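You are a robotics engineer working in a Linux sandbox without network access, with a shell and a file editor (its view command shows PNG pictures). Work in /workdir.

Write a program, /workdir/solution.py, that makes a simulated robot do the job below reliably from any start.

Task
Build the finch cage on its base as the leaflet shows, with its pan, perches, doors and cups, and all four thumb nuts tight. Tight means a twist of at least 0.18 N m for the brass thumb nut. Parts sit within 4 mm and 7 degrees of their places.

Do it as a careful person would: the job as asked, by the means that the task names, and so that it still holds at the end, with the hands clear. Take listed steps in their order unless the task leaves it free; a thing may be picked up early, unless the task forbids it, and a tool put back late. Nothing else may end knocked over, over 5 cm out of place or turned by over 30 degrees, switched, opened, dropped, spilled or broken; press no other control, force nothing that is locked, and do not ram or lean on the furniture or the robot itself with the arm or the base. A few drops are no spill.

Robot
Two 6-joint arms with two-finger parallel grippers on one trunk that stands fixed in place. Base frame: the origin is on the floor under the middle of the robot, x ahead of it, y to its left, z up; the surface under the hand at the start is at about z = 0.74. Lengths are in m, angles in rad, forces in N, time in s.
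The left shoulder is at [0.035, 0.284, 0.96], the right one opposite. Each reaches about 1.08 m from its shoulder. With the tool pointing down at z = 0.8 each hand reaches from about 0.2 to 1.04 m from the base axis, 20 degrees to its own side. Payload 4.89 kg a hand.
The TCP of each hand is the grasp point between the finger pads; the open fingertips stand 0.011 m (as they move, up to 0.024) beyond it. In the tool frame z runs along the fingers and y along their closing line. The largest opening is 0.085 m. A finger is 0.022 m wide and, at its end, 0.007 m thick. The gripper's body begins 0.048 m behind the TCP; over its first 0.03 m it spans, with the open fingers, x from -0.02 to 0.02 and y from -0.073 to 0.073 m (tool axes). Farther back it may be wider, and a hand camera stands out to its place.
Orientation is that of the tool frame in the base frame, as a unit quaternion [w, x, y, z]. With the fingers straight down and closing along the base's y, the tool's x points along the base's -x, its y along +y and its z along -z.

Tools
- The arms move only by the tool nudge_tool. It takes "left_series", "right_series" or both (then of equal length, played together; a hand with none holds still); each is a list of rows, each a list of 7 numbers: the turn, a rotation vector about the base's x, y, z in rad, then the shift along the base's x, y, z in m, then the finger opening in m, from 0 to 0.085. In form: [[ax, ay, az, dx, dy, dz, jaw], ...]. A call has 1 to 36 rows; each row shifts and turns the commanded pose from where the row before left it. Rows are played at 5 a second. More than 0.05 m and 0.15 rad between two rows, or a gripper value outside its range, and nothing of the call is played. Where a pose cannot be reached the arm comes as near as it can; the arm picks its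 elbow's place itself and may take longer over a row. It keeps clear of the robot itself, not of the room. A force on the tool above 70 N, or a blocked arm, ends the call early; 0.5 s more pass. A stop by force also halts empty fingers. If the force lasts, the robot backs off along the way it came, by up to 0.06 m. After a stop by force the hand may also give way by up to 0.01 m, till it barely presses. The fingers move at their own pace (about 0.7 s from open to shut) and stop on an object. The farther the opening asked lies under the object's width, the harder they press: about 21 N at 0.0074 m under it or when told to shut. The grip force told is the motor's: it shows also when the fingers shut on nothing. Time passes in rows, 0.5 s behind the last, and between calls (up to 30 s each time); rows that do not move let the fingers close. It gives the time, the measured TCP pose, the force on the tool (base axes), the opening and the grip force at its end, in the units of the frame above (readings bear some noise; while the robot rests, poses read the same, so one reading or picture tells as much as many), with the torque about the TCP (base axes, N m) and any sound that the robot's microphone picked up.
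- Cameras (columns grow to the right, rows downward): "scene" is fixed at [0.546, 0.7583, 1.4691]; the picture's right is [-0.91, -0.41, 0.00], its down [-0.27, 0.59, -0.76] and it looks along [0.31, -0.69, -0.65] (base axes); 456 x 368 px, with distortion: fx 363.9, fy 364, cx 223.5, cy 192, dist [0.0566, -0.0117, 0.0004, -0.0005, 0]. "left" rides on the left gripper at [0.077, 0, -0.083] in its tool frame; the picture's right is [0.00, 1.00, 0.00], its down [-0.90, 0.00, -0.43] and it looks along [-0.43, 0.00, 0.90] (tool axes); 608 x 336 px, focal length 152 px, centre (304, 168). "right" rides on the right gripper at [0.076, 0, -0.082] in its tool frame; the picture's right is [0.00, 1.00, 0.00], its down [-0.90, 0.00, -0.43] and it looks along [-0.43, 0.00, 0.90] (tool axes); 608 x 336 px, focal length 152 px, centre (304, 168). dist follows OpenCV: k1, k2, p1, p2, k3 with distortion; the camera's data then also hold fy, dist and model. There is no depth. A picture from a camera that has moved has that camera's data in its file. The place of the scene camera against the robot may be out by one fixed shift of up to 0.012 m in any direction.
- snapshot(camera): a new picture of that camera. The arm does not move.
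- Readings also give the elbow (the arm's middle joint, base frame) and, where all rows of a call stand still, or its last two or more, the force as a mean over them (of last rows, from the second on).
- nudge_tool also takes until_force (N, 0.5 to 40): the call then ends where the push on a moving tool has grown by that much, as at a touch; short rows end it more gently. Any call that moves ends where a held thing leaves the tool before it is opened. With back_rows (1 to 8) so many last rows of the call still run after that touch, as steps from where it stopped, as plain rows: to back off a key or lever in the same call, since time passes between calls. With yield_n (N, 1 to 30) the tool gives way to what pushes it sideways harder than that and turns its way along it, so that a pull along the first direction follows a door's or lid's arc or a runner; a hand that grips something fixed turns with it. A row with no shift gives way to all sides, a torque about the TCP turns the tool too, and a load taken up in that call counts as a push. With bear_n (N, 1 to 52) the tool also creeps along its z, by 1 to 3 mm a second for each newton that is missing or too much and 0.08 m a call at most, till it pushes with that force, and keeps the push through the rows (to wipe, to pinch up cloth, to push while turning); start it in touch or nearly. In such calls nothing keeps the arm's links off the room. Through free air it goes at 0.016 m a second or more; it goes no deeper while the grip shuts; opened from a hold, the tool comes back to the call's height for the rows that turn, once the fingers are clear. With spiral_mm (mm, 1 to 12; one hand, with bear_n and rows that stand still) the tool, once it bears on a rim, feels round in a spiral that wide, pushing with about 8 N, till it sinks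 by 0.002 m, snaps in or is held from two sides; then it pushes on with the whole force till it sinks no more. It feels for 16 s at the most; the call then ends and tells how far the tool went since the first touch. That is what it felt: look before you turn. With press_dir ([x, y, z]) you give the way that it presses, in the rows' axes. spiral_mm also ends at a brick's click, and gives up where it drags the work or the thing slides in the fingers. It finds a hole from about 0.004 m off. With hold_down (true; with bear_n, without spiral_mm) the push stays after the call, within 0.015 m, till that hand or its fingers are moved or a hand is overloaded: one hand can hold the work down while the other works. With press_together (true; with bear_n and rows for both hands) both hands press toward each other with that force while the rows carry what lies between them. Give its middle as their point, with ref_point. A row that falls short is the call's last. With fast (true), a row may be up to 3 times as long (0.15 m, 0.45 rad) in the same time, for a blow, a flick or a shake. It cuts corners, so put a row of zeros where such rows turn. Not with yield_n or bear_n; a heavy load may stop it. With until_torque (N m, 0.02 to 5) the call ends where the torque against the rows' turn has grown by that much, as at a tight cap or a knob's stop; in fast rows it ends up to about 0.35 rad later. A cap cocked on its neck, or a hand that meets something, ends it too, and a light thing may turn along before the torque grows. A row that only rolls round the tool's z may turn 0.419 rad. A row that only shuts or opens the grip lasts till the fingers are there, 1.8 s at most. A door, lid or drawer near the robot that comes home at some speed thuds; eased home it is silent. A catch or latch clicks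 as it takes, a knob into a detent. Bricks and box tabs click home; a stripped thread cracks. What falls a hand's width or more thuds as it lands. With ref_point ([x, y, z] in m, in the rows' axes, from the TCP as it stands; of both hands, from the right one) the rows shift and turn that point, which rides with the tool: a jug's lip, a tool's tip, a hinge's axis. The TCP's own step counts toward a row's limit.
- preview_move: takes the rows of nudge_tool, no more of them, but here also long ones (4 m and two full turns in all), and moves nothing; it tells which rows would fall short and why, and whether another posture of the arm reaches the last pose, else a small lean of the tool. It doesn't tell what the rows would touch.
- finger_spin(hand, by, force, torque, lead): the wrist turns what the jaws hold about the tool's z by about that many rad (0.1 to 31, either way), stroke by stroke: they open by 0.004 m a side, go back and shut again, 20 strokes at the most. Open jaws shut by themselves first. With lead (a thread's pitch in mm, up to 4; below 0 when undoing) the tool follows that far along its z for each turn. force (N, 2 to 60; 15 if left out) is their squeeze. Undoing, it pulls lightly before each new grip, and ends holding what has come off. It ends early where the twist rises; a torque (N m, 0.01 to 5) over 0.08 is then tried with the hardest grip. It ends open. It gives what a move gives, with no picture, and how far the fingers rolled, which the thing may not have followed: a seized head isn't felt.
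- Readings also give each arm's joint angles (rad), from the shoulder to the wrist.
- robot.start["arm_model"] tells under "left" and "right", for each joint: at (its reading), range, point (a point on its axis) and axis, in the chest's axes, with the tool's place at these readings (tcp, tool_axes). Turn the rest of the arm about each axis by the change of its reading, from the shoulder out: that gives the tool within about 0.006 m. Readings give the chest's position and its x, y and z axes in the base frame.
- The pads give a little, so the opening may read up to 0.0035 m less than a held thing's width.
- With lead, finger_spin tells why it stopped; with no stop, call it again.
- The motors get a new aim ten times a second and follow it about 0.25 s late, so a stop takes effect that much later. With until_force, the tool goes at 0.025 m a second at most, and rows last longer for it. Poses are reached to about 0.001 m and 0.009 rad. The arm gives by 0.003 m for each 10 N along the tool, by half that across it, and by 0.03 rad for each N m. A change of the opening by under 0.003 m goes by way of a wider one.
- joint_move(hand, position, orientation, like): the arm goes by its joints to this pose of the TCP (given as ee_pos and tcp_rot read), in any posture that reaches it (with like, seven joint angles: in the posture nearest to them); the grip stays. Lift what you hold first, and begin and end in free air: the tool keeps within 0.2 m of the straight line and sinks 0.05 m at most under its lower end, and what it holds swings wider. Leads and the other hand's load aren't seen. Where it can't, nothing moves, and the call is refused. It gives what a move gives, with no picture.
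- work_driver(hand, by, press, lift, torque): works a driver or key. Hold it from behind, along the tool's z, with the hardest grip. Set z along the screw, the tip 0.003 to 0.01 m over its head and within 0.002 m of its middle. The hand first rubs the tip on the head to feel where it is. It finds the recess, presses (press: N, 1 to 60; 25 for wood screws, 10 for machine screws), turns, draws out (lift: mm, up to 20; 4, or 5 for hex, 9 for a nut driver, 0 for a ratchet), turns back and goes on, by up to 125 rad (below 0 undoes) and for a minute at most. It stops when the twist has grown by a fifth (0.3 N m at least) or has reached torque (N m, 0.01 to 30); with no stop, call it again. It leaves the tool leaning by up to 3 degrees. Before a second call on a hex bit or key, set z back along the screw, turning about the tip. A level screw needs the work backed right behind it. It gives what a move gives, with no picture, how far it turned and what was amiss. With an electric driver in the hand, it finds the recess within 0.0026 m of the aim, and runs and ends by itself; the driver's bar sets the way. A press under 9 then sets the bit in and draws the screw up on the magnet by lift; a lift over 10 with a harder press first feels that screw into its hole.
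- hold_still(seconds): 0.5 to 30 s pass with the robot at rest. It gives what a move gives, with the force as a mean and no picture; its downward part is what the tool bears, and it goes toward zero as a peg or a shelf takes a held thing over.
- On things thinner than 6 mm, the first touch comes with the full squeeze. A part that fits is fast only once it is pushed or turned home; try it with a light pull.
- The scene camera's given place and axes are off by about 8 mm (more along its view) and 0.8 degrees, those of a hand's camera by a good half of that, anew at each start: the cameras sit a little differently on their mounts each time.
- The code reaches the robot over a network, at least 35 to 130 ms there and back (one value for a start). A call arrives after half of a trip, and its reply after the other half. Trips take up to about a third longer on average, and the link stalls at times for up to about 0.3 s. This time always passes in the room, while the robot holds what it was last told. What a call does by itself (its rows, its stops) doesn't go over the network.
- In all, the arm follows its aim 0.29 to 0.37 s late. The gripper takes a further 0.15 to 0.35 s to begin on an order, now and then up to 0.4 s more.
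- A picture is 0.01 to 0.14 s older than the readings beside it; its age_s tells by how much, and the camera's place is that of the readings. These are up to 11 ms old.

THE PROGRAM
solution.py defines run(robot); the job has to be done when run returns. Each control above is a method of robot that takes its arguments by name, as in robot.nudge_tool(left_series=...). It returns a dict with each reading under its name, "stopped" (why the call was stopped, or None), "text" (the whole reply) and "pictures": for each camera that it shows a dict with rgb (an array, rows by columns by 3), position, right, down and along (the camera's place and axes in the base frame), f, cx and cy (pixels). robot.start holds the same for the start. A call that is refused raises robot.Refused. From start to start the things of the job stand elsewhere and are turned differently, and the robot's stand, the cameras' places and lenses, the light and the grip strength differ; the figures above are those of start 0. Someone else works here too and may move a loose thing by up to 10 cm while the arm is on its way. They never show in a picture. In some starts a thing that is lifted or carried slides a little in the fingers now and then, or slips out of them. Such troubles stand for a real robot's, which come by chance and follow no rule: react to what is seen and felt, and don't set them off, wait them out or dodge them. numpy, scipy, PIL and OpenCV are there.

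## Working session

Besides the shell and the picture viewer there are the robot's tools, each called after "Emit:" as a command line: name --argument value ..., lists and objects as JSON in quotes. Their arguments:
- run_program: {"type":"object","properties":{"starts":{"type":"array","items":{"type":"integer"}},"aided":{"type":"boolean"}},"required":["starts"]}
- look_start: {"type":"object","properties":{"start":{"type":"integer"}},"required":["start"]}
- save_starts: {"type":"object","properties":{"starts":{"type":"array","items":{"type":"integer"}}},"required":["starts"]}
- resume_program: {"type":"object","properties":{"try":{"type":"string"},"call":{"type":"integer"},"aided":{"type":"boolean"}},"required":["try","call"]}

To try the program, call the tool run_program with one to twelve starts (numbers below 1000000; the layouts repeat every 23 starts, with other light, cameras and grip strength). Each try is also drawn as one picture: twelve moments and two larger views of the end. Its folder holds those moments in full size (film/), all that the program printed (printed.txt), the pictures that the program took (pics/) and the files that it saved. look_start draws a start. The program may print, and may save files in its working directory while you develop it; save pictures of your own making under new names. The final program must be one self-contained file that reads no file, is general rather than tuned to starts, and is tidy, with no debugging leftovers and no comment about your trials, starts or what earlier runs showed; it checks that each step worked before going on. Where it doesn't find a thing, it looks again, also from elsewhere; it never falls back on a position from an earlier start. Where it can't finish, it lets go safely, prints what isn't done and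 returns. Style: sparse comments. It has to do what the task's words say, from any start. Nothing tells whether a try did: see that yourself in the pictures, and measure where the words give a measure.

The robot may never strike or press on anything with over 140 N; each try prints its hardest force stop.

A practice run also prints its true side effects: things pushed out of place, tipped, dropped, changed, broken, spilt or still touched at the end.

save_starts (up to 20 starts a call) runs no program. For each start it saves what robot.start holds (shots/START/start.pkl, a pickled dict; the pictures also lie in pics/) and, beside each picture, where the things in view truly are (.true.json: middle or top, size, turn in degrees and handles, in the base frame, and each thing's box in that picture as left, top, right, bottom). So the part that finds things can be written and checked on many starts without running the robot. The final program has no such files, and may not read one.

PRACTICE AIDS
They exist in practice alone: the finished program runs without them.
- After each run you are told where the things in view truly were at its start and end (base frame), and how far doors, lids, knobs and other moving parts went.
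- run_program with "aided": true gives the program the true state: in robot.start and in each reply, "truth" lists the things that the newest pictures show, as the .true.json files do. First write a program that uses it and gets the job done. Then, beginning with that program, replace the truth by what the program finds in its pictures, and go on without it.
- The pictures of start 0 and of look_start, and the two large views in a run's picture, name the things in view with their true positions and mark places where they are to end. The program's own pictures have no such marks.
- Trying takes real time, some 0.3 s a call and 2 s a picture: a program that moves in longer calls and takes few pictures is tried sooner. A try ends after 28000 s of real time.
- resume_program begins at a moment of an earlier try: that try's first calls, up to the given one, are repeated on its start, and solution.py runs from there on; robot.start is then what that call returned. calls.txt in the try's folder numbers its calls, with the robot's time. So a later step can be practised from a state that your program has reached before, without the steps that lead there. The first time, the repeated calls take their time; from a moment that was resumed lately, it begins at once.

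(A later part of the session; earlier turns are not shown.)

```bash
cd /workdir; cat src/10_geom.py src/45_find.py
```

```text
"""Builds the finch cage in the leaflet's order: pan, posts, back and front, ends,
perches, doors, roof, thumb nuts, cups.

Poses are 4x4 matrices in metres; the parts' shapes are written in millimetres.
"""
import contextlib
import functools
import itertools

import cv2
import numpy as np
from scipy.sparse.csgraph import dijkstra
from scipy.spatial.distance import cdist
from scipy.spatial.transform import Rotation

MM = 0.001
DEG = np.pi / 180
MM_DEG = np.repeat([MM, DEG], 3)
X, Y, Z = np.eye(3)
SIDES = {"left": 1, "right": -1}


class Trouble(Exception):
    """A step did not work."""


# ---------------------------------------------------------------- poses

def unit(v):
    v = np.asarray(v, float)
    return v / (np.linalg.norm(v, axis=-1, keepdims=True) + 1e-12)


def norm(v):
    return np.linalg.norm(v, axis=-1)


def pose(R=None, p=(0, 0, 0)):
    R, p = np.eye(3) if R is None else np.asarray(R), np.asarray(p, float)
    T = np.zeros(np.broadcast_shapes(R.shape[:-2], p.shape[:-1]) + (4, 4))
    T[..., :3, :3], T[..., :3, 3], T[..., 3, 3] = R, p, 1
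    return T


def shift(p):
    return pose(None, p)


def mm(x, y, z):
    return shift(np.array([x, y, z]) * MM)


def turn(v):
    return pose(Rotation.from_rotvec(v).as_matrix())


def rot(axis, degrees):
    return turn(np.multiply.outer(np.asarray(degrees) * DEG, axis))


def twist(x):
    x = np.asarray(x, float)
    return pose(Rotation.from_rotvec(x[..., 3:]).as_matrix(), x[..., :3])


def rotvec(T):
    return Rotation.from_matrix(T[..., :3, :3]).as_rotvec()


def inv(T):
    R = np.swapaxes(T[..., :3, :3], -1, -2)
    return pose(R, -(R @ T[..., :3, 3:])[..., 0])


def at(T):
    return T[..., :3, 3]


def carry(T, points):
    return points @ np.swapaxes(T[..., :3, :3], -1, -2) + T[..., None, :3, 3]


def about(point, T):
    return shift(point) @ T @ shift(-np.asarray(point))


def mirrored(T, side):
    flip = np.array([1.0, side, 1, 1])
    return T * flip * flip[:, None]


def apart(A, B):
    """Distance and angle between two poses."""
    cos = ((A[..., :3, :3] * B[..., :3, :3]).sum((-1, -2)) - 1) / 2
    return norm(at(A) - at(B)), np.arccos(np.clip(cos, -1, 1))


def between(A, B, step, swing):
    """Poses after A up to B, at most step and swing apart."""
    dist, angle = apart(A, B)
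    n = int(max(1, np.ceil(dist / step - 1e-6), np.ceil(angle / swing - 1e-6)))
    t = np.arange(1, n + 1)[:, None] / n
    return pose((turn(t * rotvec(B @ inv(A))) @ A)[:, :3, :3], at(A) + t * (at(B) - at(A)))


def backed(T, distance):
    return T @ shift(-np.multiply.outer(distance, Z))


def tool_axes(along, closing):
    """Tool orientation with the fingers along one direction, closing near the other."""
    z = unit(along)
    x = unit(np.cross(closing, z))
    return np.stack(np.broadcast_arrays(x, np.cross(z, x), z), -1)


DOWN = pose(np.diag([-1.0, 1, -1]))


def leaning(lean, heading=0, roll=0):
    """Tool orientation: fingers down, tipped forward by lean, then headed about the vertical."""
    return rot(Z, heading) @ rot(Y, -np.asarray(lean)) @ rot(Z, roll) @ DOWN


def grid(*axes):
    return np.array(list(itertools.product(*axes)), float)


# ---------------------------------------------------------------- the robot's body

SHOULDER = np.array([0.06, 0.42, 0.96])
UPPER_ARM, FOREARM, WRIST_SIDE, WRIST_OUT, WRIST_TO_TCP = 0.425, 0.392, 0.134, 0.1, 0.242
JOINT_LOW = np.array([-2.9, -1.6, 0.0, -1.12, 0.22, -3.045])
JOINT_HIGH = np.array([2.9, 1.9, 2.8, 4.7, 2.92, 3.045])
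CAMERA = pose(np.array([[0, 1, 0], [-0.9025, 0, -0.4307], [-0.4307, 0, 0.9025]]).T, (0.077, 0, -0.083))


def solve_arm(side, T):
    """Elbow-up joint angles, spare reach, and the elbow and wrist points for tool poses T."""
    flip = np.array([1.0, side, 1])
    R = T[..., :3, :3] * flip * flip[:, None]
    wrist = at(T) * flip - SHOULDER - WRIST_TO_TCP * R[..., 2]
    span = np.maximum(np.hypot(wrist[..., 0], wrist[..., 1]), WRIST_SIDE)
    pan = np.arctan2(wrist[..., 1], wrist[..., 0]) + np.arcsin(WRIST_SIDE / span)
    out = np.stack([np.cos(pan), np.sin(pan), 0 * pan], -1)
    across = np.cross(Z, out)
    B = np.stack([out, across, np.broadcast_to(Z, out.shape)], -2) @ R @ DOWN[:3, :3]
    pitch = np.arctan2(B[..., 0, 2], B[..., 2, 2])
    inner = wrist + WRIST_SIDE * across - WRIST_OUT * (
        np.cos(pitch)[..., None] * out - np.sin(pitch)[..., None] * Z)
    dist = norm(inner)
    bend = np.arccos(np.clip((dist**2 - UPPER_ARM**2 - FOREARM**2) / (2 * UPPER_ARM * FOREARM), -1, 1))
    lift = np.arctan2((inner * out).sum(-1), inner[..., 2]) - np.arctan2(
        FOREARM * np.sin(bend), UPPER_ARM + FOREARM * np.cos(bend))
    elbow = UPPER_ARM * (np.sin(lift)[..., None] * out + np.cos(lift)[..., None] * Z)
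    q = np.stack([-pan, lift, bend, lift + bend - pitch, np.arccos(np.clip(B[..., 1, 2], -1, 1)),
                  np.arctan2(B[..., 1, 0], B[..., 1, 1])], -1)
    points = np.stack([elbow, inner, inner - WRIST_SIDE * across, wrist], -2)
    return q, UPPER_ARM + FOREARM - dist, (points + SHOULDER) * flip


def tool_pose(side, q):
    pan, lift, bend, nod, swing, roll = np.moveaxis(q, -1, 0) / DEG
    T = (shift(SHOULDER) @ rot(Z, -pan) @ rot(Y, lift) @ shift(UPPER_ARM * Z) @ rot(Y, bend) @ shift(FOREARM * Z)
         @ rot(Y, -nod) @ shift((WRIST_OUT, -WRIST_SIDE, 0)) @ rot(X, swing - 90) @ shift(-WRIST_TO_TCP * Z)
         @ rot(Z, roll) @ DOWN)
    return mirrored(T, side)


def fingertip(jaw):
    """How far the fingertips stand beyond the TCP."""
    return np.sqrt(0.057**2 - (jaw / 2 - 0.0054) ** 2) - 0.0325


@functools.cache
def hand_balls(jaw):
    """The gripper and its camera as balls (x, y, z, radius) in the tool frame; pads first."""
    h, tip = jaw / 2 / MM, fingertip(jaw) / MM
    pads = [(x, s * (h + 3.8), tip - z, 3.8) for s in (1, -1) for x in (-7.8, 0, 7.8)
            for z in (3.2, 10, 17, 24, 31)]
    crank = np.array([55 + h / 6, -63 - h * 0.56])
    knuckle = np.array([h + 25.5, tip - 51])
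    links = [(x, h + 8, tip - 42, 8) for x in (-11, 0, 11)]
    links += [(x, h + 17, tip - 46, 7.5) for x in (-6, 6)]
    links += [(x, *(knuckle + t * (crank - knuckle)), 8) for x in (-6, 6) for t in (0, 0.33, 0.66, 1)]
    links += [(x, (h + 21) / 2, (tip - 122) / 2, 10) for x in (-10, 10)]
    links += [(x, -y, z, r) for x, y, z, r in links]
    body = [(0, 20, -88, 31), (0, -20, -88, 31), (0, 0, -112, 43), (0, 0, -145, 43), (0, 0, -180, 44),
            (0, 0, -215, 46), (0, 0, -255, 50), (54, 0, -111, 13), (80, 0, -98.5, 22)]
    return np.array(pads + links + body) * MM


PAD_BALLS = 30
ARM_MIX = np.array([[1 - t, t, 0, 0] for t in np.linspace(0, 1, 8)]
                   + [[0, 1.2, -0.2, 0], [0, 0.5, 0.5, 0], [0, 0, 1.15, -0.15], [0, 0, 0.55, 0.45]])
ARM_RADII = np.array([0.07] + [0.06] * 6 + [0.07] * 2 + [0.058] * 3)


def moved_balls(T, balls):
    centres = carry(T, balls[..., :3])
    return np.concatenate([centres, np.broadcast_to(balls[..., 3:], centres.shape[:-1] + (1,))], -1)


def gripper_balls(T, jaws):
    sizes, index = np.unique(np.round(jaws, 4), return_inverse=True)
    return moved_balls(T, np.array([hand_balls(jaw) for jaw in sizes])[index.reshape(np.shape(jaws))])


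def arm_balls(side, T):
    centres = ARM_MIX @ solve_arm(side, T)[2]
    return np.concatenate([centres, np.broadcast_to(ARM_RADII[:, None], centres.shape[:-1] + (1,))], -1)


# ---------------------------------------------------------------- finding

BOARD_HEIGHT = 0.752
LIKELY, FAIR, SURE, CERTAIN = 0.36, 0.44, 0.5, 0.6


def calibrate(views, cage, trust, reaches):
    """Fits the base's pose and the cameras' mounts together; trust scales how far they may move."""
    lenses = list(dict.fromkeys(view.lens for view in views))
    sights = []
    for view in views:
        marks, k = shown(view, FIXTURE, cage), 6 + 6 * lenses.index(view.lens)
        if len(marks):
            sights.append((view, lambda x, marks=marks, k=k, lead=inv(view.T) @ cage: (
                marks, inv(twist(x[k:k + 6])) @ lead @ twist(x[:6]))))
    slack = np.r_[8, 8, 4, 0.02, 0.02, 1, [4, 4, 8, 0.6, 0.6, 0.6] * len(lenses)]
    x = align(sights, trust * slack * np.tile(MM_DEG, 1 + len(lenses)), reaches)
    for lens, change in zip(lenses, x[6:].reshape(-1, 6)):
        lens.mount = lens.mount @ twist(change)
    return cage @ twist(x[:6])


def find_base(views, random):
    """The rough pose of the cage's frame and how well the pictures bear it out."""
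    x, y, yaw = grid(np.arange(0.65, 1.1, 0.01), np.arange(-0.3, 0.3, 0.01), np.arange(-24, 25, 3)).T
    poses = shift(np.c_[x, y, np.full(len(x), BOARD_HEIGHT)]) @ rot(Z, yaw)
    judge = functools.partial(likeness, views, thinned(FIXTURE.marks, 150))
    poses, _ = climb(judge, poses, np.eye(4), (5, 5, 1, 0, 0, 1), random, (8, 4, 4), 30)
    for view in views:
        view.lens.mount = np.eye(4)
    cage = calibrate(views, poses[0], 1, (8, 6, 4, 3, 2))
    return cage, agreement(views, FIXTURE, cage)


def calibrate_afresh(views, cage, random):
    """Calibrates each camera from several first guesses, as one may lock on a wrong edge, then both together."""
    cages = []
    for lens in dict.fromkeys(view.lens for view in views):
        own, trials = [view for view in views if view.lens is lens], []
        for mount in (lens.mount, np.eye(4), *twist(random.normal(size=(8, 6)) * (5, 5, 8, 0.4, 0.4, 0.4) * MM_DEG)):
            lens.mount = mount
            T = calibrate(own, shift(random.normal(0, 0.002, 3)) @ cage, 1, (10, 7, 5, 3, 2))
            trials.append((agreement(own, FIXTURE, T), T, lens.mount))
        score, T, lens.mount = max(trials, key=lambda trial: trial[0])
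        cages.append((score, T))
    cage = max(cages, key=lambda trial: trial[0])[1]
    return calibrate(views, calibrate(views, cage, 0.6, (4, 3, 2)), 0.3, (2, 1.5))


def learn_board_colour(views, cage):
    points = carry(cage, grid(range(-230, 90, 20), range(-420, 430, 20), [0]) * MM)
    for lens in {view.lens for view in views}:
        tones = [v.sample(v.tones, v.project(points)[None])[0, v.sees(points)] for v in views if v.lens is lens]
        lens.board = np.median(np.vstack(tones), 0)


def ground(cage, xy, height):
    """The points so many mm over the board, or over the table beside it."""
    on_board = (abs(xy) < (0.245, 0.44)).all(1)
    return carry(cage, np.c_[xy, (height + np.where(on_board, 0, TABLE)) * MM])


def best_views(views, point, size, solids, count):
    """The pictures that show most of a thing of this size at this point, from near by."""
    probes = point + np.vstack([0 * Z, 0.7 * size * np.array([X, Y, -X, -Y])]) + 0.005 * Z
    worth = np.array([v.sees(probes, solids).mean() ** 2 / max(norm(at(v.T) - point), 0.15) for v in views])
    return [views[k] for k in np.argsort(-worth)[:count] if worth[k] > 0.5]


def seeds(views, kind, cage, placed, near=None):
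    """Spots in the cage's frame that are worth a search, likeliest first, and the search's half width."""
    xs, ys = np.arange(-0.28, 0.33, 0.004), np.arange(-0.66, 0.572, 0.004)
    xy = grid(xs, ys)
    allowed = np.ones(len(xy), bool) if near is None else norm(xy - carry(inv(cage), near[None])[0, :2]) < 0.16
    if kind.cue is None:
        tiles = (grid(range(len(xs)), range(len(ys))) % 25 == 12).all(1)
        return xy[tiles & allowed], 0.05
    height, width = (12 if kind.size > 0.11 else 35, 25) if kind.cue == "mesh" else (kind.rests[0][1], 3)
    points = ground(cage, xy, height)
    allowed &= Solids(placed).gaps(np.c_[points, np.zeros(len(xy))], 0.01) > 0
    votes = np.zeros((len(xs), len(ys)))
    votes.flat[allowed] = vote(views, kind.cue, points[allowed], Solids([(b[b[:, 6] == BLANKING], T) for b, T in placed]))
    width = 8 if kind.rests is CUP_RESTS else width
    votes = cv2.blur(votes ** (3 if kind.cue == "mesh" else 1), (width, width)).ravel()
    found = []
    while len(found) < 14 and votes.max() > 0.06:
        found.append(xy[votes.argmax()])
        votes[norm(xy - found[-1]) < 0.015 + 0.3 * kind.size] = 0
    return found, 0.003 + 0.4 * kind.size


def hue(views, kind, T):
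    """How well the coloured bits of a part show their colour."""
    if not len(kind.shape.spots):
        return np.ones(T.shape[:-2])
    return vote(views, kind.cue, carry(T, kind.shape.spots)).mean(-1)


def credit(views, kind, T, placed):
    """How far the pictures bear out a part at this pose, from 0 to 1."""
    outline = agreement(views, kind.shape.only(OUTLINE), T, placed)
    rest = [agreement(views, kind.shape.only(g), T, placed, 0.6 * outline) for g in np.unique(kind.shape.marks[:, 15])[1:]]
    colour = max([hue([view], kind, T) for view in views], default=0)
    if kind is DOOR and any(norm(at(view.T @ inv(CAMERA)) - kind.centre(T)) < 0.055 for view in views):
        colour += 0.15  # the fingers hide and shade the knob
    return np.mean([outline, outline, *rest]) * min(1, colour / 0.4)


def true_to_type(views, kind, T, placed):
    """Of the poses with the same outline, the one whose telltale features the pictures show."""
    if len(kind.lookalikes) == 1:
        return T
    telltale, solids = kind.shape.only(TELLTALE), Solids(placed)

    def merit(U):
        sunk_or_afloat = max(abs(solids.gaps(moved_balls(U, kind.balls), 0.005).min()) - 0.002, 0)
        colour = np.mean([hue([view], kind, U) for view in views])
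        return agreement(views, telltale, U, placed) + colour - 30 * sunk_or_afloat

    return max(T @ kind.lookalikes, key=merit)


def fit(views, kind, T, placed, slack, pivot, rough):
    """Fits a known or roughly known pose. Gives how well it agrees with the pictures, and the pose."""
    if rough:
        T = refine(views, kind.shape.only(OUTLINE), T, slack, (rough, 3, 2), placed, pivot)
    T = refine(views, kind.shape, T, slack, (2, 1.5), placed, pivot)
    return credit(views, kind, T, placed), T


def rival_fits(views, kind, T, placed, slack, pivot, random):
    """Fits from T and from the likeliest of the poses that lie several slacks away from it."""
    poses = pivot @ twist(random.normal(size=(3000, 6)) * 3 * slack * MM_DEG) @ inv(pivot) @ T
    starts = [T]
    for U in poses[np.argsort(-likeness(views, kind.outline, poses, 4))[:100]]:
        if len(starts) < 9 and all(kind.unlike(U, start) > 0.003 for start in starts):
            starts.append(U)
    return [fit(views, kind, start, placed, slack, pivot, 5) for start in starts]


def settle(views, kind, T, placed, slack):
    """The fit for a part that lies within about slack mm of T."""
    free = slack * kind.play
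    free[2:5] *= kind.wobble(T)
    return fit(views, kind, T, placed, free, shift(kind.centre(T)), 2 * slack if slack > 1.5 else 0)


def close_in(views, kind, poses, random, tilted):
    def judge(poses, cell):
        return likeness(views, kind.outline, poses, cell) + 0.5 * hue(views, kind, poses)

    cells = (8, 4, 4, 2, 2) if kind.size > 0.08 else (4, 4, 2, 2) if kind.size > 0.03 else (2, 2)
    jitter = 0.7 * cells[0] * kind.play
    jitter[2:5] *= tilted
    return climb(judge, poses, kind.middle, jitter, random, cells, 48 if tilted else 24)


def weigh(views, kind, T, placed, slack=1.6):
    T = true_to_type(views, kind, settle(views, kind, T, placed, slack)[1], placed)
    return settle(views, kind, T, placed, 1)


def blanked(placed, kind):
    """The placed things, with whatever could pass for this kind of part struck out of the pictures."""
    def blank(boxes):
        yellow = kind.cue == "yellow" and any(boxes is k.shape.boxes for k in KIT if k.cue == "yellow")
        mesh = (boxes[:, 6] == MESH) & (kind.cue == "mesh")
        return np.c_[boxes[:, :6], np.where(mesh | yellow, BLANKING, boxes[:, 6])]

    return [(blank(boxes), T) for boxes, T in placed]


def search(views, kind, cage, placed, random, near=None):
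    """Poses at which the pictures may show a part of this kind, with their scores, best first."""
    placed = blanked(placed, kind)
    spots, spread = seeds(views, kind, cage, placed, near)
    solids, rough, tried, found = Solids(placed), [], [], []
    for xy in spots:
        chosen = best_views(views, ground(cage, xy[None], kind.rests[0][1])[0], kind.size, solids, 5)
        for tilted in (False, True):
            rests = [rest for rest in kind.rests if bool(rest[2]) == tilted]
            if rests and len(chosen) > 1:
                poses = kind.resting(cage, xy + random.uniform(-spread, spread, (int(1e5 * spread), 2)), random, rests)
                poses, scores = close_in(chosen[:4], kind, poses, random, tilted)
                rough += [(score - 0.02 * tilted, T, chosen) for T, score in zip(poses, scores)]
    for _, T, chosen in sorted(rough, key=lambda r: -r[0]):
        rivals = [U for U in tried if norm(kind.centre(T) - kind.centre(U)) < 0.02]
        fresh = len(rivals) < 4 and all(kind.unlike(T, U) > 0.0025 for U in rivals)
        if len(tried) < 8 + 3 * KIT[kind] and fresh and vacant(solids, kind, T):
            tried.append(T)
            score, T = weigh(chosen, kind, T, placed)
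            second_sight = sorted(len(shown(view, kind.shape, T, placed)) for view in chosen)[-2]
            found.append((score * min(1, 5 * second_sight / len(kind.shape.marks)) - kind.oddness(T), T))
    distinct = []
    for score, T in sorted(found, key=lambda r: -r[0]):
        if all(norm(kind.centre(T) - kind.centre(U)) > 0.012 + 0.25 * kind.size for _, U in distinct):
            distinct.append((score, T))
    return distinct


def vacant(solids, kind, T):
    """Whether a part could lie there without sharing the place of something else or hanging in the air."""
    gaps = solids.gaps(moved_balls(T, kind.balls), 0.05)
    return (gaps < -0.004).mean() < 0.1 and (gaps < -0.0015).mean() < 0.4 and gaps.min() < min(kind.size, 0.045)


def in_racks(views, kind, cage, placed):
    """The parts of this kind that the pictures show in their holders."""
    found = []
    for rack in kind.racks:
        chosen = best_views(views, kind.centre(cage @ rack), kind.size, Solids(placed), 5)
        found.append(settle(chosen, kind, settle(chosen, kind, cage @ rack, placed, 3)[1], placed, 1))
    return [(score, T) for score, T in found if score > SURE]
```

```bash
cd /workdir; cat src/42_kinds.py src/50_rig.py
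```

```text
class Kind:
    """A sort of part. Rests are the ways it can lie: (turn, height of its middle, play in tilt and
    height, share). Twins are the turns that leave it the same, lookalikes those that only keep its
    outline. Racks are the work board's holders for it."""

    def __init__(self, name, shape, middle, rests, grips, twins=(), lookalikes=(), cue=None, racks=()):
        self.name, self.shape, self.rests, self.cue, self.racks = name, shape, rests, cue, racks
        self.middle = mm(*middle)
        self.balls = shape.balls()
        self.size = norm(self.balls[:, :3] - at(self.middle)).max()
        self.twins, self.lookalikes = (about(at(self.middle), np.array([np.eye(4), *turns]))
                                       for turns in (twins, lookalikes))
        levers = norm(np.cross(np.eye(3)[:, None], self.balls[:, :3] - at(self.middle))).max(1)
        self.play = np.r_[1, 1, 1, np.minimum(0.06 / levers, 3)]  # mm and degrees that move it about a mm
        groups = [OUTLINE] if len(lookalikes) else [OUTLINE, TELLTALE]
        self.outline = thinned(shape.marks[np.isin(shape.marks[:, 15], groups)], 48)
        self.grips, itself = np.concatenate(grips), Solids([(shape.boxes, np.eye(4))])
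        for distance in (0, 0.012, 0.025):
            gaps = itself.gaps(gripper_balls(backed(self.grips["tool"], distance), self.grips["opening"]))
            self.grips = self.grips[spare_room(gaps) > 0]

    def centre(self, T):
        return at(T @ self.middle)

    def points(self, T):
        return carry(T, thinned(self.shape.marks, 24)[:, :3])

    def unlike(self, T, U):
        """How far the part's outline at one pose strays from that at the other."""
        marks = self.shape.marks[self.shape.marks[:, 15] == OUTLINE]
        moved = carry(inv(U) @ T, marks[:, :3])
        nearest = marks[cdist(moved, marks[:, :3]).argmin(1)]
        away = moved - nearest[:, :3]
        return np.maximum(norm(np.cross(away, nearest[:, 3:6])), norm(away) - 0.004).max()

    def wobble(self, T):
        """How free the part's height and tilt are: hardly, if it sits squarely on a flat side."""
        return 0.1 if any(not tilt and norm(R[2, :3] - T[2, :3]) < 0.05 for R, _, tilt, *_ in self.rests) else 1

    def oddness(self, T):
        """How much more evidence it takes to believe in this pose than in the part's usual one."""
        return (self.rests[0][0] is LEVEL) * (min(norm(T[2, :3] - Z), 0.03) + 0.06 * (T[2, 2] < 0.1))

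    def resting(self, cage, xy, random, rests):
        """Random poses from these rests with the middle over these points."""
        turns, *numbers = zip(*rests)
        height, tilt, play, share = np.array(numbers, float)
        pick = random.choice(len(share), len(xy), p=share / share.sum())
        a, b, c, d = random.uniform(-1, 1, (4, len(xy)))
        tipped = rot(Z, 180 * a) @ rot(X, tilt[pick] * b) @ rot(Z, 180 * c) @ np.array(turns)[pick]
        return shift(ground(cage, xy, height[pick] + play[pick] * d)) @ tipped @ inv(self.middle)


def spare_room(gaps, reserve=1):
    """From the gaps of a hand's balls: the room around it, or 0 where it does not fit."""
    pads, rest = gaps[..., :PAD_BALLS].min(-1), gaps[..., PAD_BALLS:].min(-1)
    return np.where((pads > 0.002 * (reserve - 0.9)) & (rest > 0.0005 + 0.0025 * reserve), rest, 0)


LEVEL, FACE_DOWN, FACE_UP = np.eye(4), rot(X, -90), rot(X, 90)
FLIPS = [rot(axis, 180) for axis in (X, Y, Z)]
ALL_ROUND = range(15, 360, 15)
PANEL_RESTS = [(LEVEL, 69, 5, 0, 1), (FACE_DOWN, 16, 16, 10, 2)]
CUP_RESTS = [(LEVEL, 19, 0, 0, 1), (rot(X, 73), 19, 3, 2, 4), (FLIPS[0], 19, 0, 0, 0.5)]
NUT_RESTS = [(LEVEL, 9.1, 0, 0, 1), (FLIPS[0], 4.9, 0, 0, 1), (LEVEL, 11, 95, 5, 1)]

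PAN = Kind("pan", pan_shape(), (52, 0, 11), [(LEVEL, 11, 0, 0, 1), (LEVEL, 18, 14, 7, 1)], pan_grips())
POST = Kind("post", post_shape(), (0, 0, 72),
            [(LEVEL, 72, 0, 0, 1), (FACE_DOWN, 10, 0, 0, 1), (FACE_DOWN, 22, 18, 12, 1), (LEVEL, 68, 35, 6, 1)],
            post_grips(), twins=rot(Z, [90, 180, 270]))
BACK = Kind("back", back_shape(), (0, 0, 69), PANEL_RESTS, bracket_grips() + edge_pinches(188, 138),
            lookalikes=FLIPS, cue="mesh", racks=[mm(169.5, 333, 0) @ rot(Z, -90) @ rot(X, 2)])
FRONT = Kind("front", front_shape(), (0, 0, 69), PANEL_RESTS, front_grips() + bracket_grips() + edge_pinches(188, 138),
             lookalikes=FLIPS, cue="mesh", racks=[mm(95, 333, 0) @ rot(Z, 90) @ rot(X, -2)])
END = Kind("end", end_shape(), (0, 0, 69),
           [(FACE_DOWN, 40, 44, 12, 6), (rot(X, -58), 38, 2, 3, 1), (rot(X, -50), 45, 2, 3, 1),
            (FACE_UP, 10, 12, 9, 1), (LEVEL, 69, 8, 1, 1)],
           end_grips() + edge_pinches(118, 138), lookalikes=FLIPS, cue="mesh",
           racks=[mm(-131, 365 * s, 0) @ rot(Z, 90 - 90 * s) for s in both(1)])
DOOR = Kind("door", door_shape(), (0, 0, 30),
            [(FACE_DOWN, 21, 1, 1, 2), (rot(X, -60), 16, 2, 1, 2), (FACE_DOWN, 18, 50, 8, 5),
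             (FACE_UP, 2, 1, 1, 1), (LEVEL, 30, 5, 1, 1)], door_grips(),
            lookalikes=[a @ b for a in (LEVEL, FLIPS[2]) for b in rot(Y, [0, 90, 180, 270])][1:], cue="red")
PERCH = Kind("perch", perch_shape(), (0, 0, 0), [(LEVEL, 5, 0, 0, 1), (LEVEL, 15, 20, 9, 1)], perch_grips(),
             twins=[a @ b for a in (LEVEL, FLIPS[2]) for b in rot(X, [0, *ALL_ROUND])][1:],
             racks=[mm(x, -265, 17) @ rot(Z, 90) for x in (-156, -91)])
ROOF = Kind("roof", roof_shape(), (0, 0, 7), [(LEVEL, 7, 0, 0, 2), (LEVEL, 18, 12, 10, 1)], roof_grips(),
            twins=FLIPS[2:], cue="mesh")
NUT = Kind("thumb nut", nut_shape(), (0, 0, 9.1), NUT_RESTS, nut_grips(), rot(Z, ALL_ROUND), FLIPS[:1], "yellow")
SEED_CUP = Kind("yellow cup", cup_shape(), (0, 0, 19), CUP_RESTS, cup_grips(), rot(Z, ALL_ROUND), cue="yellow")
WATER_CUP = Kind("blue cup", cup_shape(), (0, 0, 19), CUP_RESTS, cup_grips(), rot(Z, ALL_ROUND), cue="blue")
KIT = {PAN: 1, POST: 4, FRONT: 1, BACK: 1, PERCH: 2, ROOF: 1, DOOR: 2, END: 2, SEED_CUP: 1, WATER_CUP: 1, NUT: 4}


class Part:
    def __init__(self, kind):
        self.kind, self.T, self.built = kind, None, False
        self.fell_from, self.doubted = None, False
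        self.misses, self.fumbles = [], []  # tool poses at which taking it failed: in the room, and on the part

    @contextlib.contextmanager
    def attempt(self, tool, grip):
        try:
            yield
        except Trouble:
            self.misses.append(tool)
            self.fumbles.append(grip["tool"])
            raise


class Seat:
    """A part's place in the cage's frame. The part waits at `hover` before the mouth, goes in along `way`
    over `run` mm and is surely caught after `catch` mm. The mouth is felt for in steps of `slop` mm, sooner
    along y than along x by the factor `bias`. A nut still stands proud by its `thread` when it is in."""

    def __init__(self, name, kind, T, run, slop=1, catch=10, way=-Z, hover=(0, 0, 22), bias=1, thread=0):
        self.name, self.kind, self.T, self.way = name, kind, T, way
        self.run, self.slop, self.catch = run * MM, slop * MM, catch * MM
        self.hover = np.array(hover) * MM - self.run * way
        spots = sorted(grid(range(-2, 3), range(-2, 3)), key=lambda spot: norm(spot * (bias, 1)))
        self.probes = self.slop * np.array(spots[:3] + spots[:1] + spots[3:13])
        self.thread = self.proud = thread * MM
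        self.part, self.felt, self.done = None, False, False

    def vacate(self):
        part, self.part, self.proud = self.part, None, self.thread
        part.built, part.fell_from = False, part.kind.centre(part.T)


def leaflet():
    """The steps in their order, each a list of seats that may be filled in any order."""
    def pair(name, kind, place, *entry, **more):
        return [Seat(name.format(side), kind, place(s), *entry, **more) for side, s in SIDES.items()]

    rows, wall = (("rear", ROD_X), ("front", -ROD_X)), POST_TOP - RAIL
    front = Seat("front", FRONT, mm(-ROD_X, 0, RAIL) @ rot(Z, 90), wall, 1.2, hover=(0, 0, 30), bias=0.7)
    return [
        [Seat("pan", PAN, mm(-83, 0, PAN_FLOOR + 1.3), 125, 1.5, 14, way=unit(X - 0.022 * Z), hover=(-12, 0, 15))],
        *[pair(row + " {} post", POST, lambda s: mm(x, s * ROD_Y, RECESS), ROD_TOP - RECESS, 1.5, 16) for row, x in rows],
        [Seat("back", BACK, mm(ROD_X, 0, RAIL) @ rot(Z, -90), wall, 1.2, hover=(-8, 0, 30), bias=0.7)],
        [front],
        pair("{} end", END, lambda s: mm(0, s * ROD_Y, RAIL) @ rot(Z, 90 - 90 * s), wall, 1.2,
             hover=(0, 0, 30), bias=1.4),
        pair("{} perch", PERCH, lambda s: mm(0, s * BRACKET_X, RAIL + BRACKET_Z + 5), 46, 1.5, 12),
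        pair("{} door", DOOR, lambda s: front.T @ mm(s * DOOR_X, 5.1, DOOR_Z), 57, 1.1, 13,
             hover=(-55, 0, 15), bias=1.8),
        [Seat("roof", ROOF, mm(0, 0, POST_TOP), ROD_TOP - POST_TOP, 1.2)],
        *[pair(row + " {} thumb nut", NUT, lambda s: mm(x, s * ROD_Y, ROOF_TOP), 3, thread=6.2) for row, x in rows],
        *[[Seat(kind.name, kind, mm(0, s * (ROD_Y + RING_Y), 89), 21, 2.5, hover=(0, 22 * s, 10))]
          for kind, s in ((SEED_CUP, 1), (WATER_CUP, -1))]]


# ---------------------------------------------------------------- moving

OPEN, AJAR = 0.085, 0.06
ROW_STEP, ROW_SWING = 0.046, 0.14
MARGIN = 0.018
REST = shift((0.62, 0.38, 1.06)) @ leaning(15)
TRUNK = np.array([[0, 0, 0.9, 0.18, 0.22, 0.9, 0]])


class Hand:
    def __init__(self, name):
        self.name, self.side = name, SIDES[name]
        self.rest = mirrored(REST, self.side)
        self.jaw, self.lens = OPEN, Lens()
        self.other = None
        self.held = self.hold = None  # the part and the grip with which it was taken
        self.firm = False
        self.grip = self.anchor = None  # its pose in the tool frame: as last seen, and as taken

    def read(self, reply):
        w, x, y, z = reply[self.name + "_tcp_rot"]
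        self.T = pose(Rotation.from_quat([x, y, z, w]).as_matrix(), reply[self.name + "_ee_pos"])
        self.width = float(np.clip(reply[self.name + "_width"], 0, OPEN))
        self.force = np.array(reply[self.name + "_force"], float)
        self.torque = np.array(reply[self.name + "_ft_torque"], float)  #D

    def body(self, T, jaws):
        return np.concatenate([gripper_balls(T, jaws), arm_balls(self.side, T)], -2)

    def balls(self, T, jaw=None):
        """The arm, the gripper and its load at these poses."""
        body = self.body(T, self.width if jaw is None else jaw)
        return np.concatenate([body, moved_balls(T @ self.grip, self.held.kind.balls)], -2) if self.held else body

    def strain(self, T, reserve=1):
        """How near the arm is to its limits at these poses; infinite beyond them."""
        q, spare, joints = solve_arm(self.side, T)
        to_limit = np.minimum(q - JOINT_LOW, JOINT_HIGH - q).min(-1)
        forearm = ARM_MIX[:7] @ joints
        tool = carry(T, np.array([[0, 0, 0], [0, 0, -0.09], [0.06, 0, -0.09], [0, 0, -0.18]]))
        folded = norm(forearm[..., None, :] - tool[..., None, :, :]).min((-1, -2)) < 0.11 + 0.01 * reserve
        cost = 0.004 / np.maximum(spare, 0.004) + 0.04 / (np.maximum(to_limit, 0) + 0.04)
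        within = (spare > max(0.001 + 0.006 * reserve, -0.004)) & (to_limit > 0.025 * reserve)
        return np.where(within & ~folded, cost, np.inf)

    def reaches(self, T):
        """Whether these poses lie within the arm's limits, or no farther beyond them than it stands now."""
        reserve = next((r for r in np.arange(0, -8, -0.25) if np.isfinite(self.strain(self.T, r))), 0)
        return np.isfinite(self.strain(T, 1.2 * reserve))

    def effort(self, stages, world, reserve=1):
        """The cost of passing through stages of (poses, openings); infinite where the hand does not fit."""
        cost, room = self.strain(stages[0][0], reserve), np.full(stages[0][0].shape[:-2], 0.03)
        for poses, _ in stages[1:]:
            live = np.isfinite(cost)
            cost[live] = np.maximum(cost[live], self.strain(poses[live], reserve))
        for poses, jaws in stages:
            live = np.isfinite(cost) & (room > 0)
            if live.any():
                balls = self.body(poses[live], np.broadcast_to(jaws, live.shape)[live])
                room[live] = np.minimum(room[live], spare_room(world.gaps(balls), reserve))
        return np.where(room > 0, cost + 0.004 / np.maximum(room, 0.001), np.inf)


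def paced(path):
    """Picks rows from a finely divided path, starting and ending gently."""
    dist, angle = apart(path[:-1], path[1:])
    progress = np.r_[0, np.cumsum(np.maximum(dist / ROW_STEP, angle / ROW_SWING))]
    n = int(np.ceil(progress[-1] + 1))
    speed = np.minimum(1, 0.5 + np.minimum(np.arange(n), np.arange(n)[::-1]))
    rows = []
    for i in np.interp(np.cumsum(speed) / speed.sum() * progress[-1], progress, np.arange(len(path))):
        k = min(int(i), len(path) - 2)
        A, B = path[k], path[k + 1]
        rows.append(pose((turn((i - k) * rotvec(B @ inv(A))) @ A)[:3, :3], at(A) + (i - k) * (at(B) - at(A))))
    return np.array(rows)


def route(hand, goal, jaw, world, random, margin=MARGIN):
    """Rows that take the hand to the goal through free air, or None."""
    ends = np.array([hand.T, goal])

    def leg(A, B):
        a, b = solve_arm(hand.side, np.array([A, B]))[0]
        count = 3 + int(abs(a - b) @ (0.9, 0.9, 0.6, 0.4, 0.4, 0.15) / 0.025)
        return np.array([A, *tool_pose(hand.side, np.linspace(a, b, count)[1:-1]), B])

    near_ends = hand.balls(ends, jaw)
    at_ends = world.gaps(near_ends, margin)

    def clear(poses):
        balls = hand.balls(poses, jaw)
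        moved = norm(balls[:, None, :, :3] - near_ends[:, :, :3])
        least = np.minimum(0.7 * at_ends, at_ends - 0.001).min(1)[:, None]
        needed = np.minimum((least + 0.16 * moved).min(1), margin)
        return hand.reaches(poses) & (world.gaps(balls, margin) >= needed).all(1)

    direct = leg(*ends)
    if clear(direct[1:]).all():
        return paced(direct)
    anchors = direct[[0, len(direct) // 2, -1]]
    stops = [shift(up * Z) @ backed(anchors, back) for up, back in grid((0, 0.04, 0.1, 0.18), (0, 0.04, 0.1))[1:]]
    strays = shift(random.uniform((-0.2, -0.12, 0), (0.03, 0.12, 0.22), (12, 1, 3))) @ anchors
    stops = np.concatenate([*stops, *strays, [hand.rest, shift(0.1 * Z) @ hand.rest]])
    stops = np.concatenate([ends, stops[clear(stops)]])
    joints = solve_arm(hand.side, stops)[0]
    cost = cdist(at(stops), at(stops)) + 0.15 * cdist(joints, joints) + 0.03
    legs = {}
    for _ in range(400):
        after = dijkstra(cost, indices=1, return_predecessors=True)[1]
        if after[0] < 0:
            break
        chain = [0]
        while chain[-1] != 1:
            chain.append(after[chain[-1]])
        for a, b in itertools.pairwise(chain):
            if (a, b) not in legs:
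                legs[a, b] = leg(stops[a], stops[b])
                if not clear(legs[a, b][1:]).all():
                    cost[a, b] = cost[b, a] = np.inf
                    break
        else:
            return np.concatenate([paced(legs[pair]) for pair in itertools.pairwise(chain)])
    return route(hand, goal, jaw, world, random, MARGIN / 2) if margin == MARGIN else None


def viewpoints(hand, points, eyes, world, screens):
    """The worth and the tool pose of looks past the screens that add to the looks from eyes, best first."""
    centre = (points.min(0) + points.max(0)) / 2
    heading, dip, far, roll = grid(range(-160, 161, 20), (15, 30, 45, 60, 80), (1, 1.25, 1.55, 2), (0, -60, 60)).T
    aim = leaning(90 - dip, heading) @ rot(Z, roll)
    sight, distance = aim[:, :3, 2], far * max(0.125, 1.6 * norm(points - centre).max())
    places = centre - sight * distance[:, None]
    tools = shift(places) @ aim @ rot(Y, 7) @ shift(-at(CAMERA))
    face = np.sqrt(((sight @ np.linalg.inv(np.cov(points.T) + 0.012**2 * np.eye(3))) * sight).sum(1))
    travel = abs(solve_arm(hand.side, tools)[0] - solve_arm(hand.side, hand.T)[0]).max(1)
    worth = face / face.max() * np.where(dip < 20, 0.7, 1) / far / (1 + 0.2 * travel + 0.3 * hand.strain(tools))
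    for eye in eyes:
        worth *= np.clip(norm(np.cross(sight, unit(centre - eye))) / 0.85, 0.05, 1)
    ways = []
    for batch in np.array_split(np.argsort(-worth), 32):
        if worth[batch[0]] > max([way[0] for way in ways], default=0):
            gaps = [world.gaps(hand.body(tools[batch], jaw)).min(1) for jaw in (hand.width, AJAR)]
            for k in batch[np.minimum(*gaps) > MARGIN + 0.002]:
                ways.append((worth[k] * (1 - screens.hide(places[k], points).mean()) ** 2, tools[k]))
    return sorted([way for way in ways if way[0] > 0], key=lambda way: -way[0])


class Rig:
    """The two arms and their cameras among the things that they have to keep clear of."""

    def __init__(self, robot):
        self.robot = robot
        self.hands = left, right = Hand("left"), Hand("right")
        left.other, right.other = right, left
        self.cage = None
        self.unseen = [(np.array([[1, 0, 0.7, 0.45, 0.9, 0.2, 0]]), np.eye(4))]  # where unfound things may stand
        self.parts = [Part(kind) for kind, count in KIT.items() for _ in range(count)]
        self.random = np.random.default_rng(0)
        for hand in self.hands:
            hand.read(robot.start)

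    def placed(self, *without):
        skip = [*without, *(hand.held for hand in self.hands)]
        fixed = [] if self.cage is None else [(FIXTURE.boxes, self.cage), (LEAFLET.boxes, self.cage @ LEAFLET_POSE)]
        return fixed + [(p.kind.shape.boxes, p.T) for p in self.parts if p.T is not None and p not in skip]

    def world(self, hand, *without, other_at=None):
        other = hand.other
        placed = [(TRUNK, np.eye(4)), *self.unseen, *self.placed(*without)]
        return Solids(placed, other.balls(other.T if other_at is None else other_at))

    def play(self, hand, path, jaws=None, **options):
        """Takes the hand through these poses, one a row. Tells whether it stopped early."""
        path = np.array([hand.T, *path])
        jaws = np.clip(np.broadcast_to(hand.jaw if jaws is None else jaws, len(path) - 1), 0, OPEN)
        series = np.c_[rotvec(path[1:] @ inv(path[:-1])), np.diff(at(path), axis=0), jaws].round(7)
        hand.jaw = float(jaws[-1])
        for rows in np.array_split(series, -(-len(series) // 36)):
            try:
                reply = self.robot.nudge_tool(**{hand.name + "_series": rows.tolist()}, **options)
            except self.robot.Refused as refusal:
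                raise Trouble(f"a move was refused ({refusal})") from refusal
            for each in self.hands:
                each.read(reply)
            if reply["stopped"]:
                break
        log_move(self, hand, path, reply, options)  #D
        for each in self.hands:
            if each.held and not feels_like(each.width, each.hold["width"]):
                part, each.held = each.held, None
                part.T, part.fell_from = None, part.kind.centre(each.T @ each.grip)
                self.set_jaw(each, each.width + RELEASE)
                raise Trouble(f"the {part.kind.name} slipped out of the fingers")
        return bool(reply["stopped"])

    def travel(self, hand, goal, jaw=None):
        """Moves through free air if there is a way, with the narrower of the two openings meanwhile."""
        jaw = hand.jaw if jaw is None else jaw
        rows = route(hand, goal, hand.width if hand.held else min(jaw, hand.jaw), self.world(hand), self.random)
        if rows is None:
            return False
        rows = [hand.T] * int(jaw < hand.jaw) + [*rows, rows[-1]]
        stopped = self.play(hand, rows, [min(jaw, hand.jaw)] * (len(rows) - 1) + [jaw])
        dist, angle = apart(hand.T, goal)
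        if stopped or dist > 0.01 or angle > 0.06:
            raise Trouble(f"the {hand.name} hand was held up on its way")
        return True

    def go(self, hand, goal, jaw=None):
        if not self.travel(hand, goal, jaw):
            if hand.other.held or not (self.travel(hand.other, hand.other.rest) and self.travel(hand, goal, jaw)):
                raise Trouble(f"the {hand.name} hand has no free way")

    def park(self, hand):
        if apart(hand.T, hand.rest)[0] > 0.012:
            self.go(hand, hand.rest)

    def slide(self, hand, goal, step=0.02, **options):
        """Moves in a line, as far as the arm reaches."""
        path = between(hand.T, goal, step, 0.08)
        return self.play(hand, path[:max(1, np.cumprod(hand.reaches(path)).sum())], **options)

    def feel(self, hand, goal, force, step=0.003):
        """Moves in a line till something is touched. Tells whether it was."""
        return self.slide(hand, goal, step, until_force=force, yield_n=30)

    def set_jaw(self, hand, jaw):
        self.play(hand, [hand.T], jaw)

    def snap(self, hand):
        picture = self.robot.snapshot(camera=hand.name)["pictures"][hand.name]
        return View(picture, hand.lens, np.vstack([h.body(h.T, h.width) for h in self.hands]))

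    def aim(self, hand, points, eyes=(), other_at=None):
        """Sends the hand to look at the points. Tells whether it found a place to do so."""
        screens = Solids(self.placed(), hand.other.body(hand.other.T, hand.other.width))
        ways = viewpoints(hand, points, eyes, self.world(hand, other_at=other_at), screens)
        return any(self.travel(hand, tool, AJAR) for _, tool in ways[:6:2])

    def look(self, points, count):
        side = np.sign(carry(inv(self.cage), points)[:, 1].mean() + self.cage[1, 3] / 2 + 1e-6)
        views = []
        for hand in sorted(self.hands, key=lambda hand: hand.side != side):
            if len(views) < count:
                self.park(hand.other)
            while len(views) < count and self.aim(hand, points, [at(view.T) for view in views]):
                views.append(self.snap(hand))
        return views


def feels_like(opening, width):
    return opening > max(width - 0.005, 0.2 * width)
```

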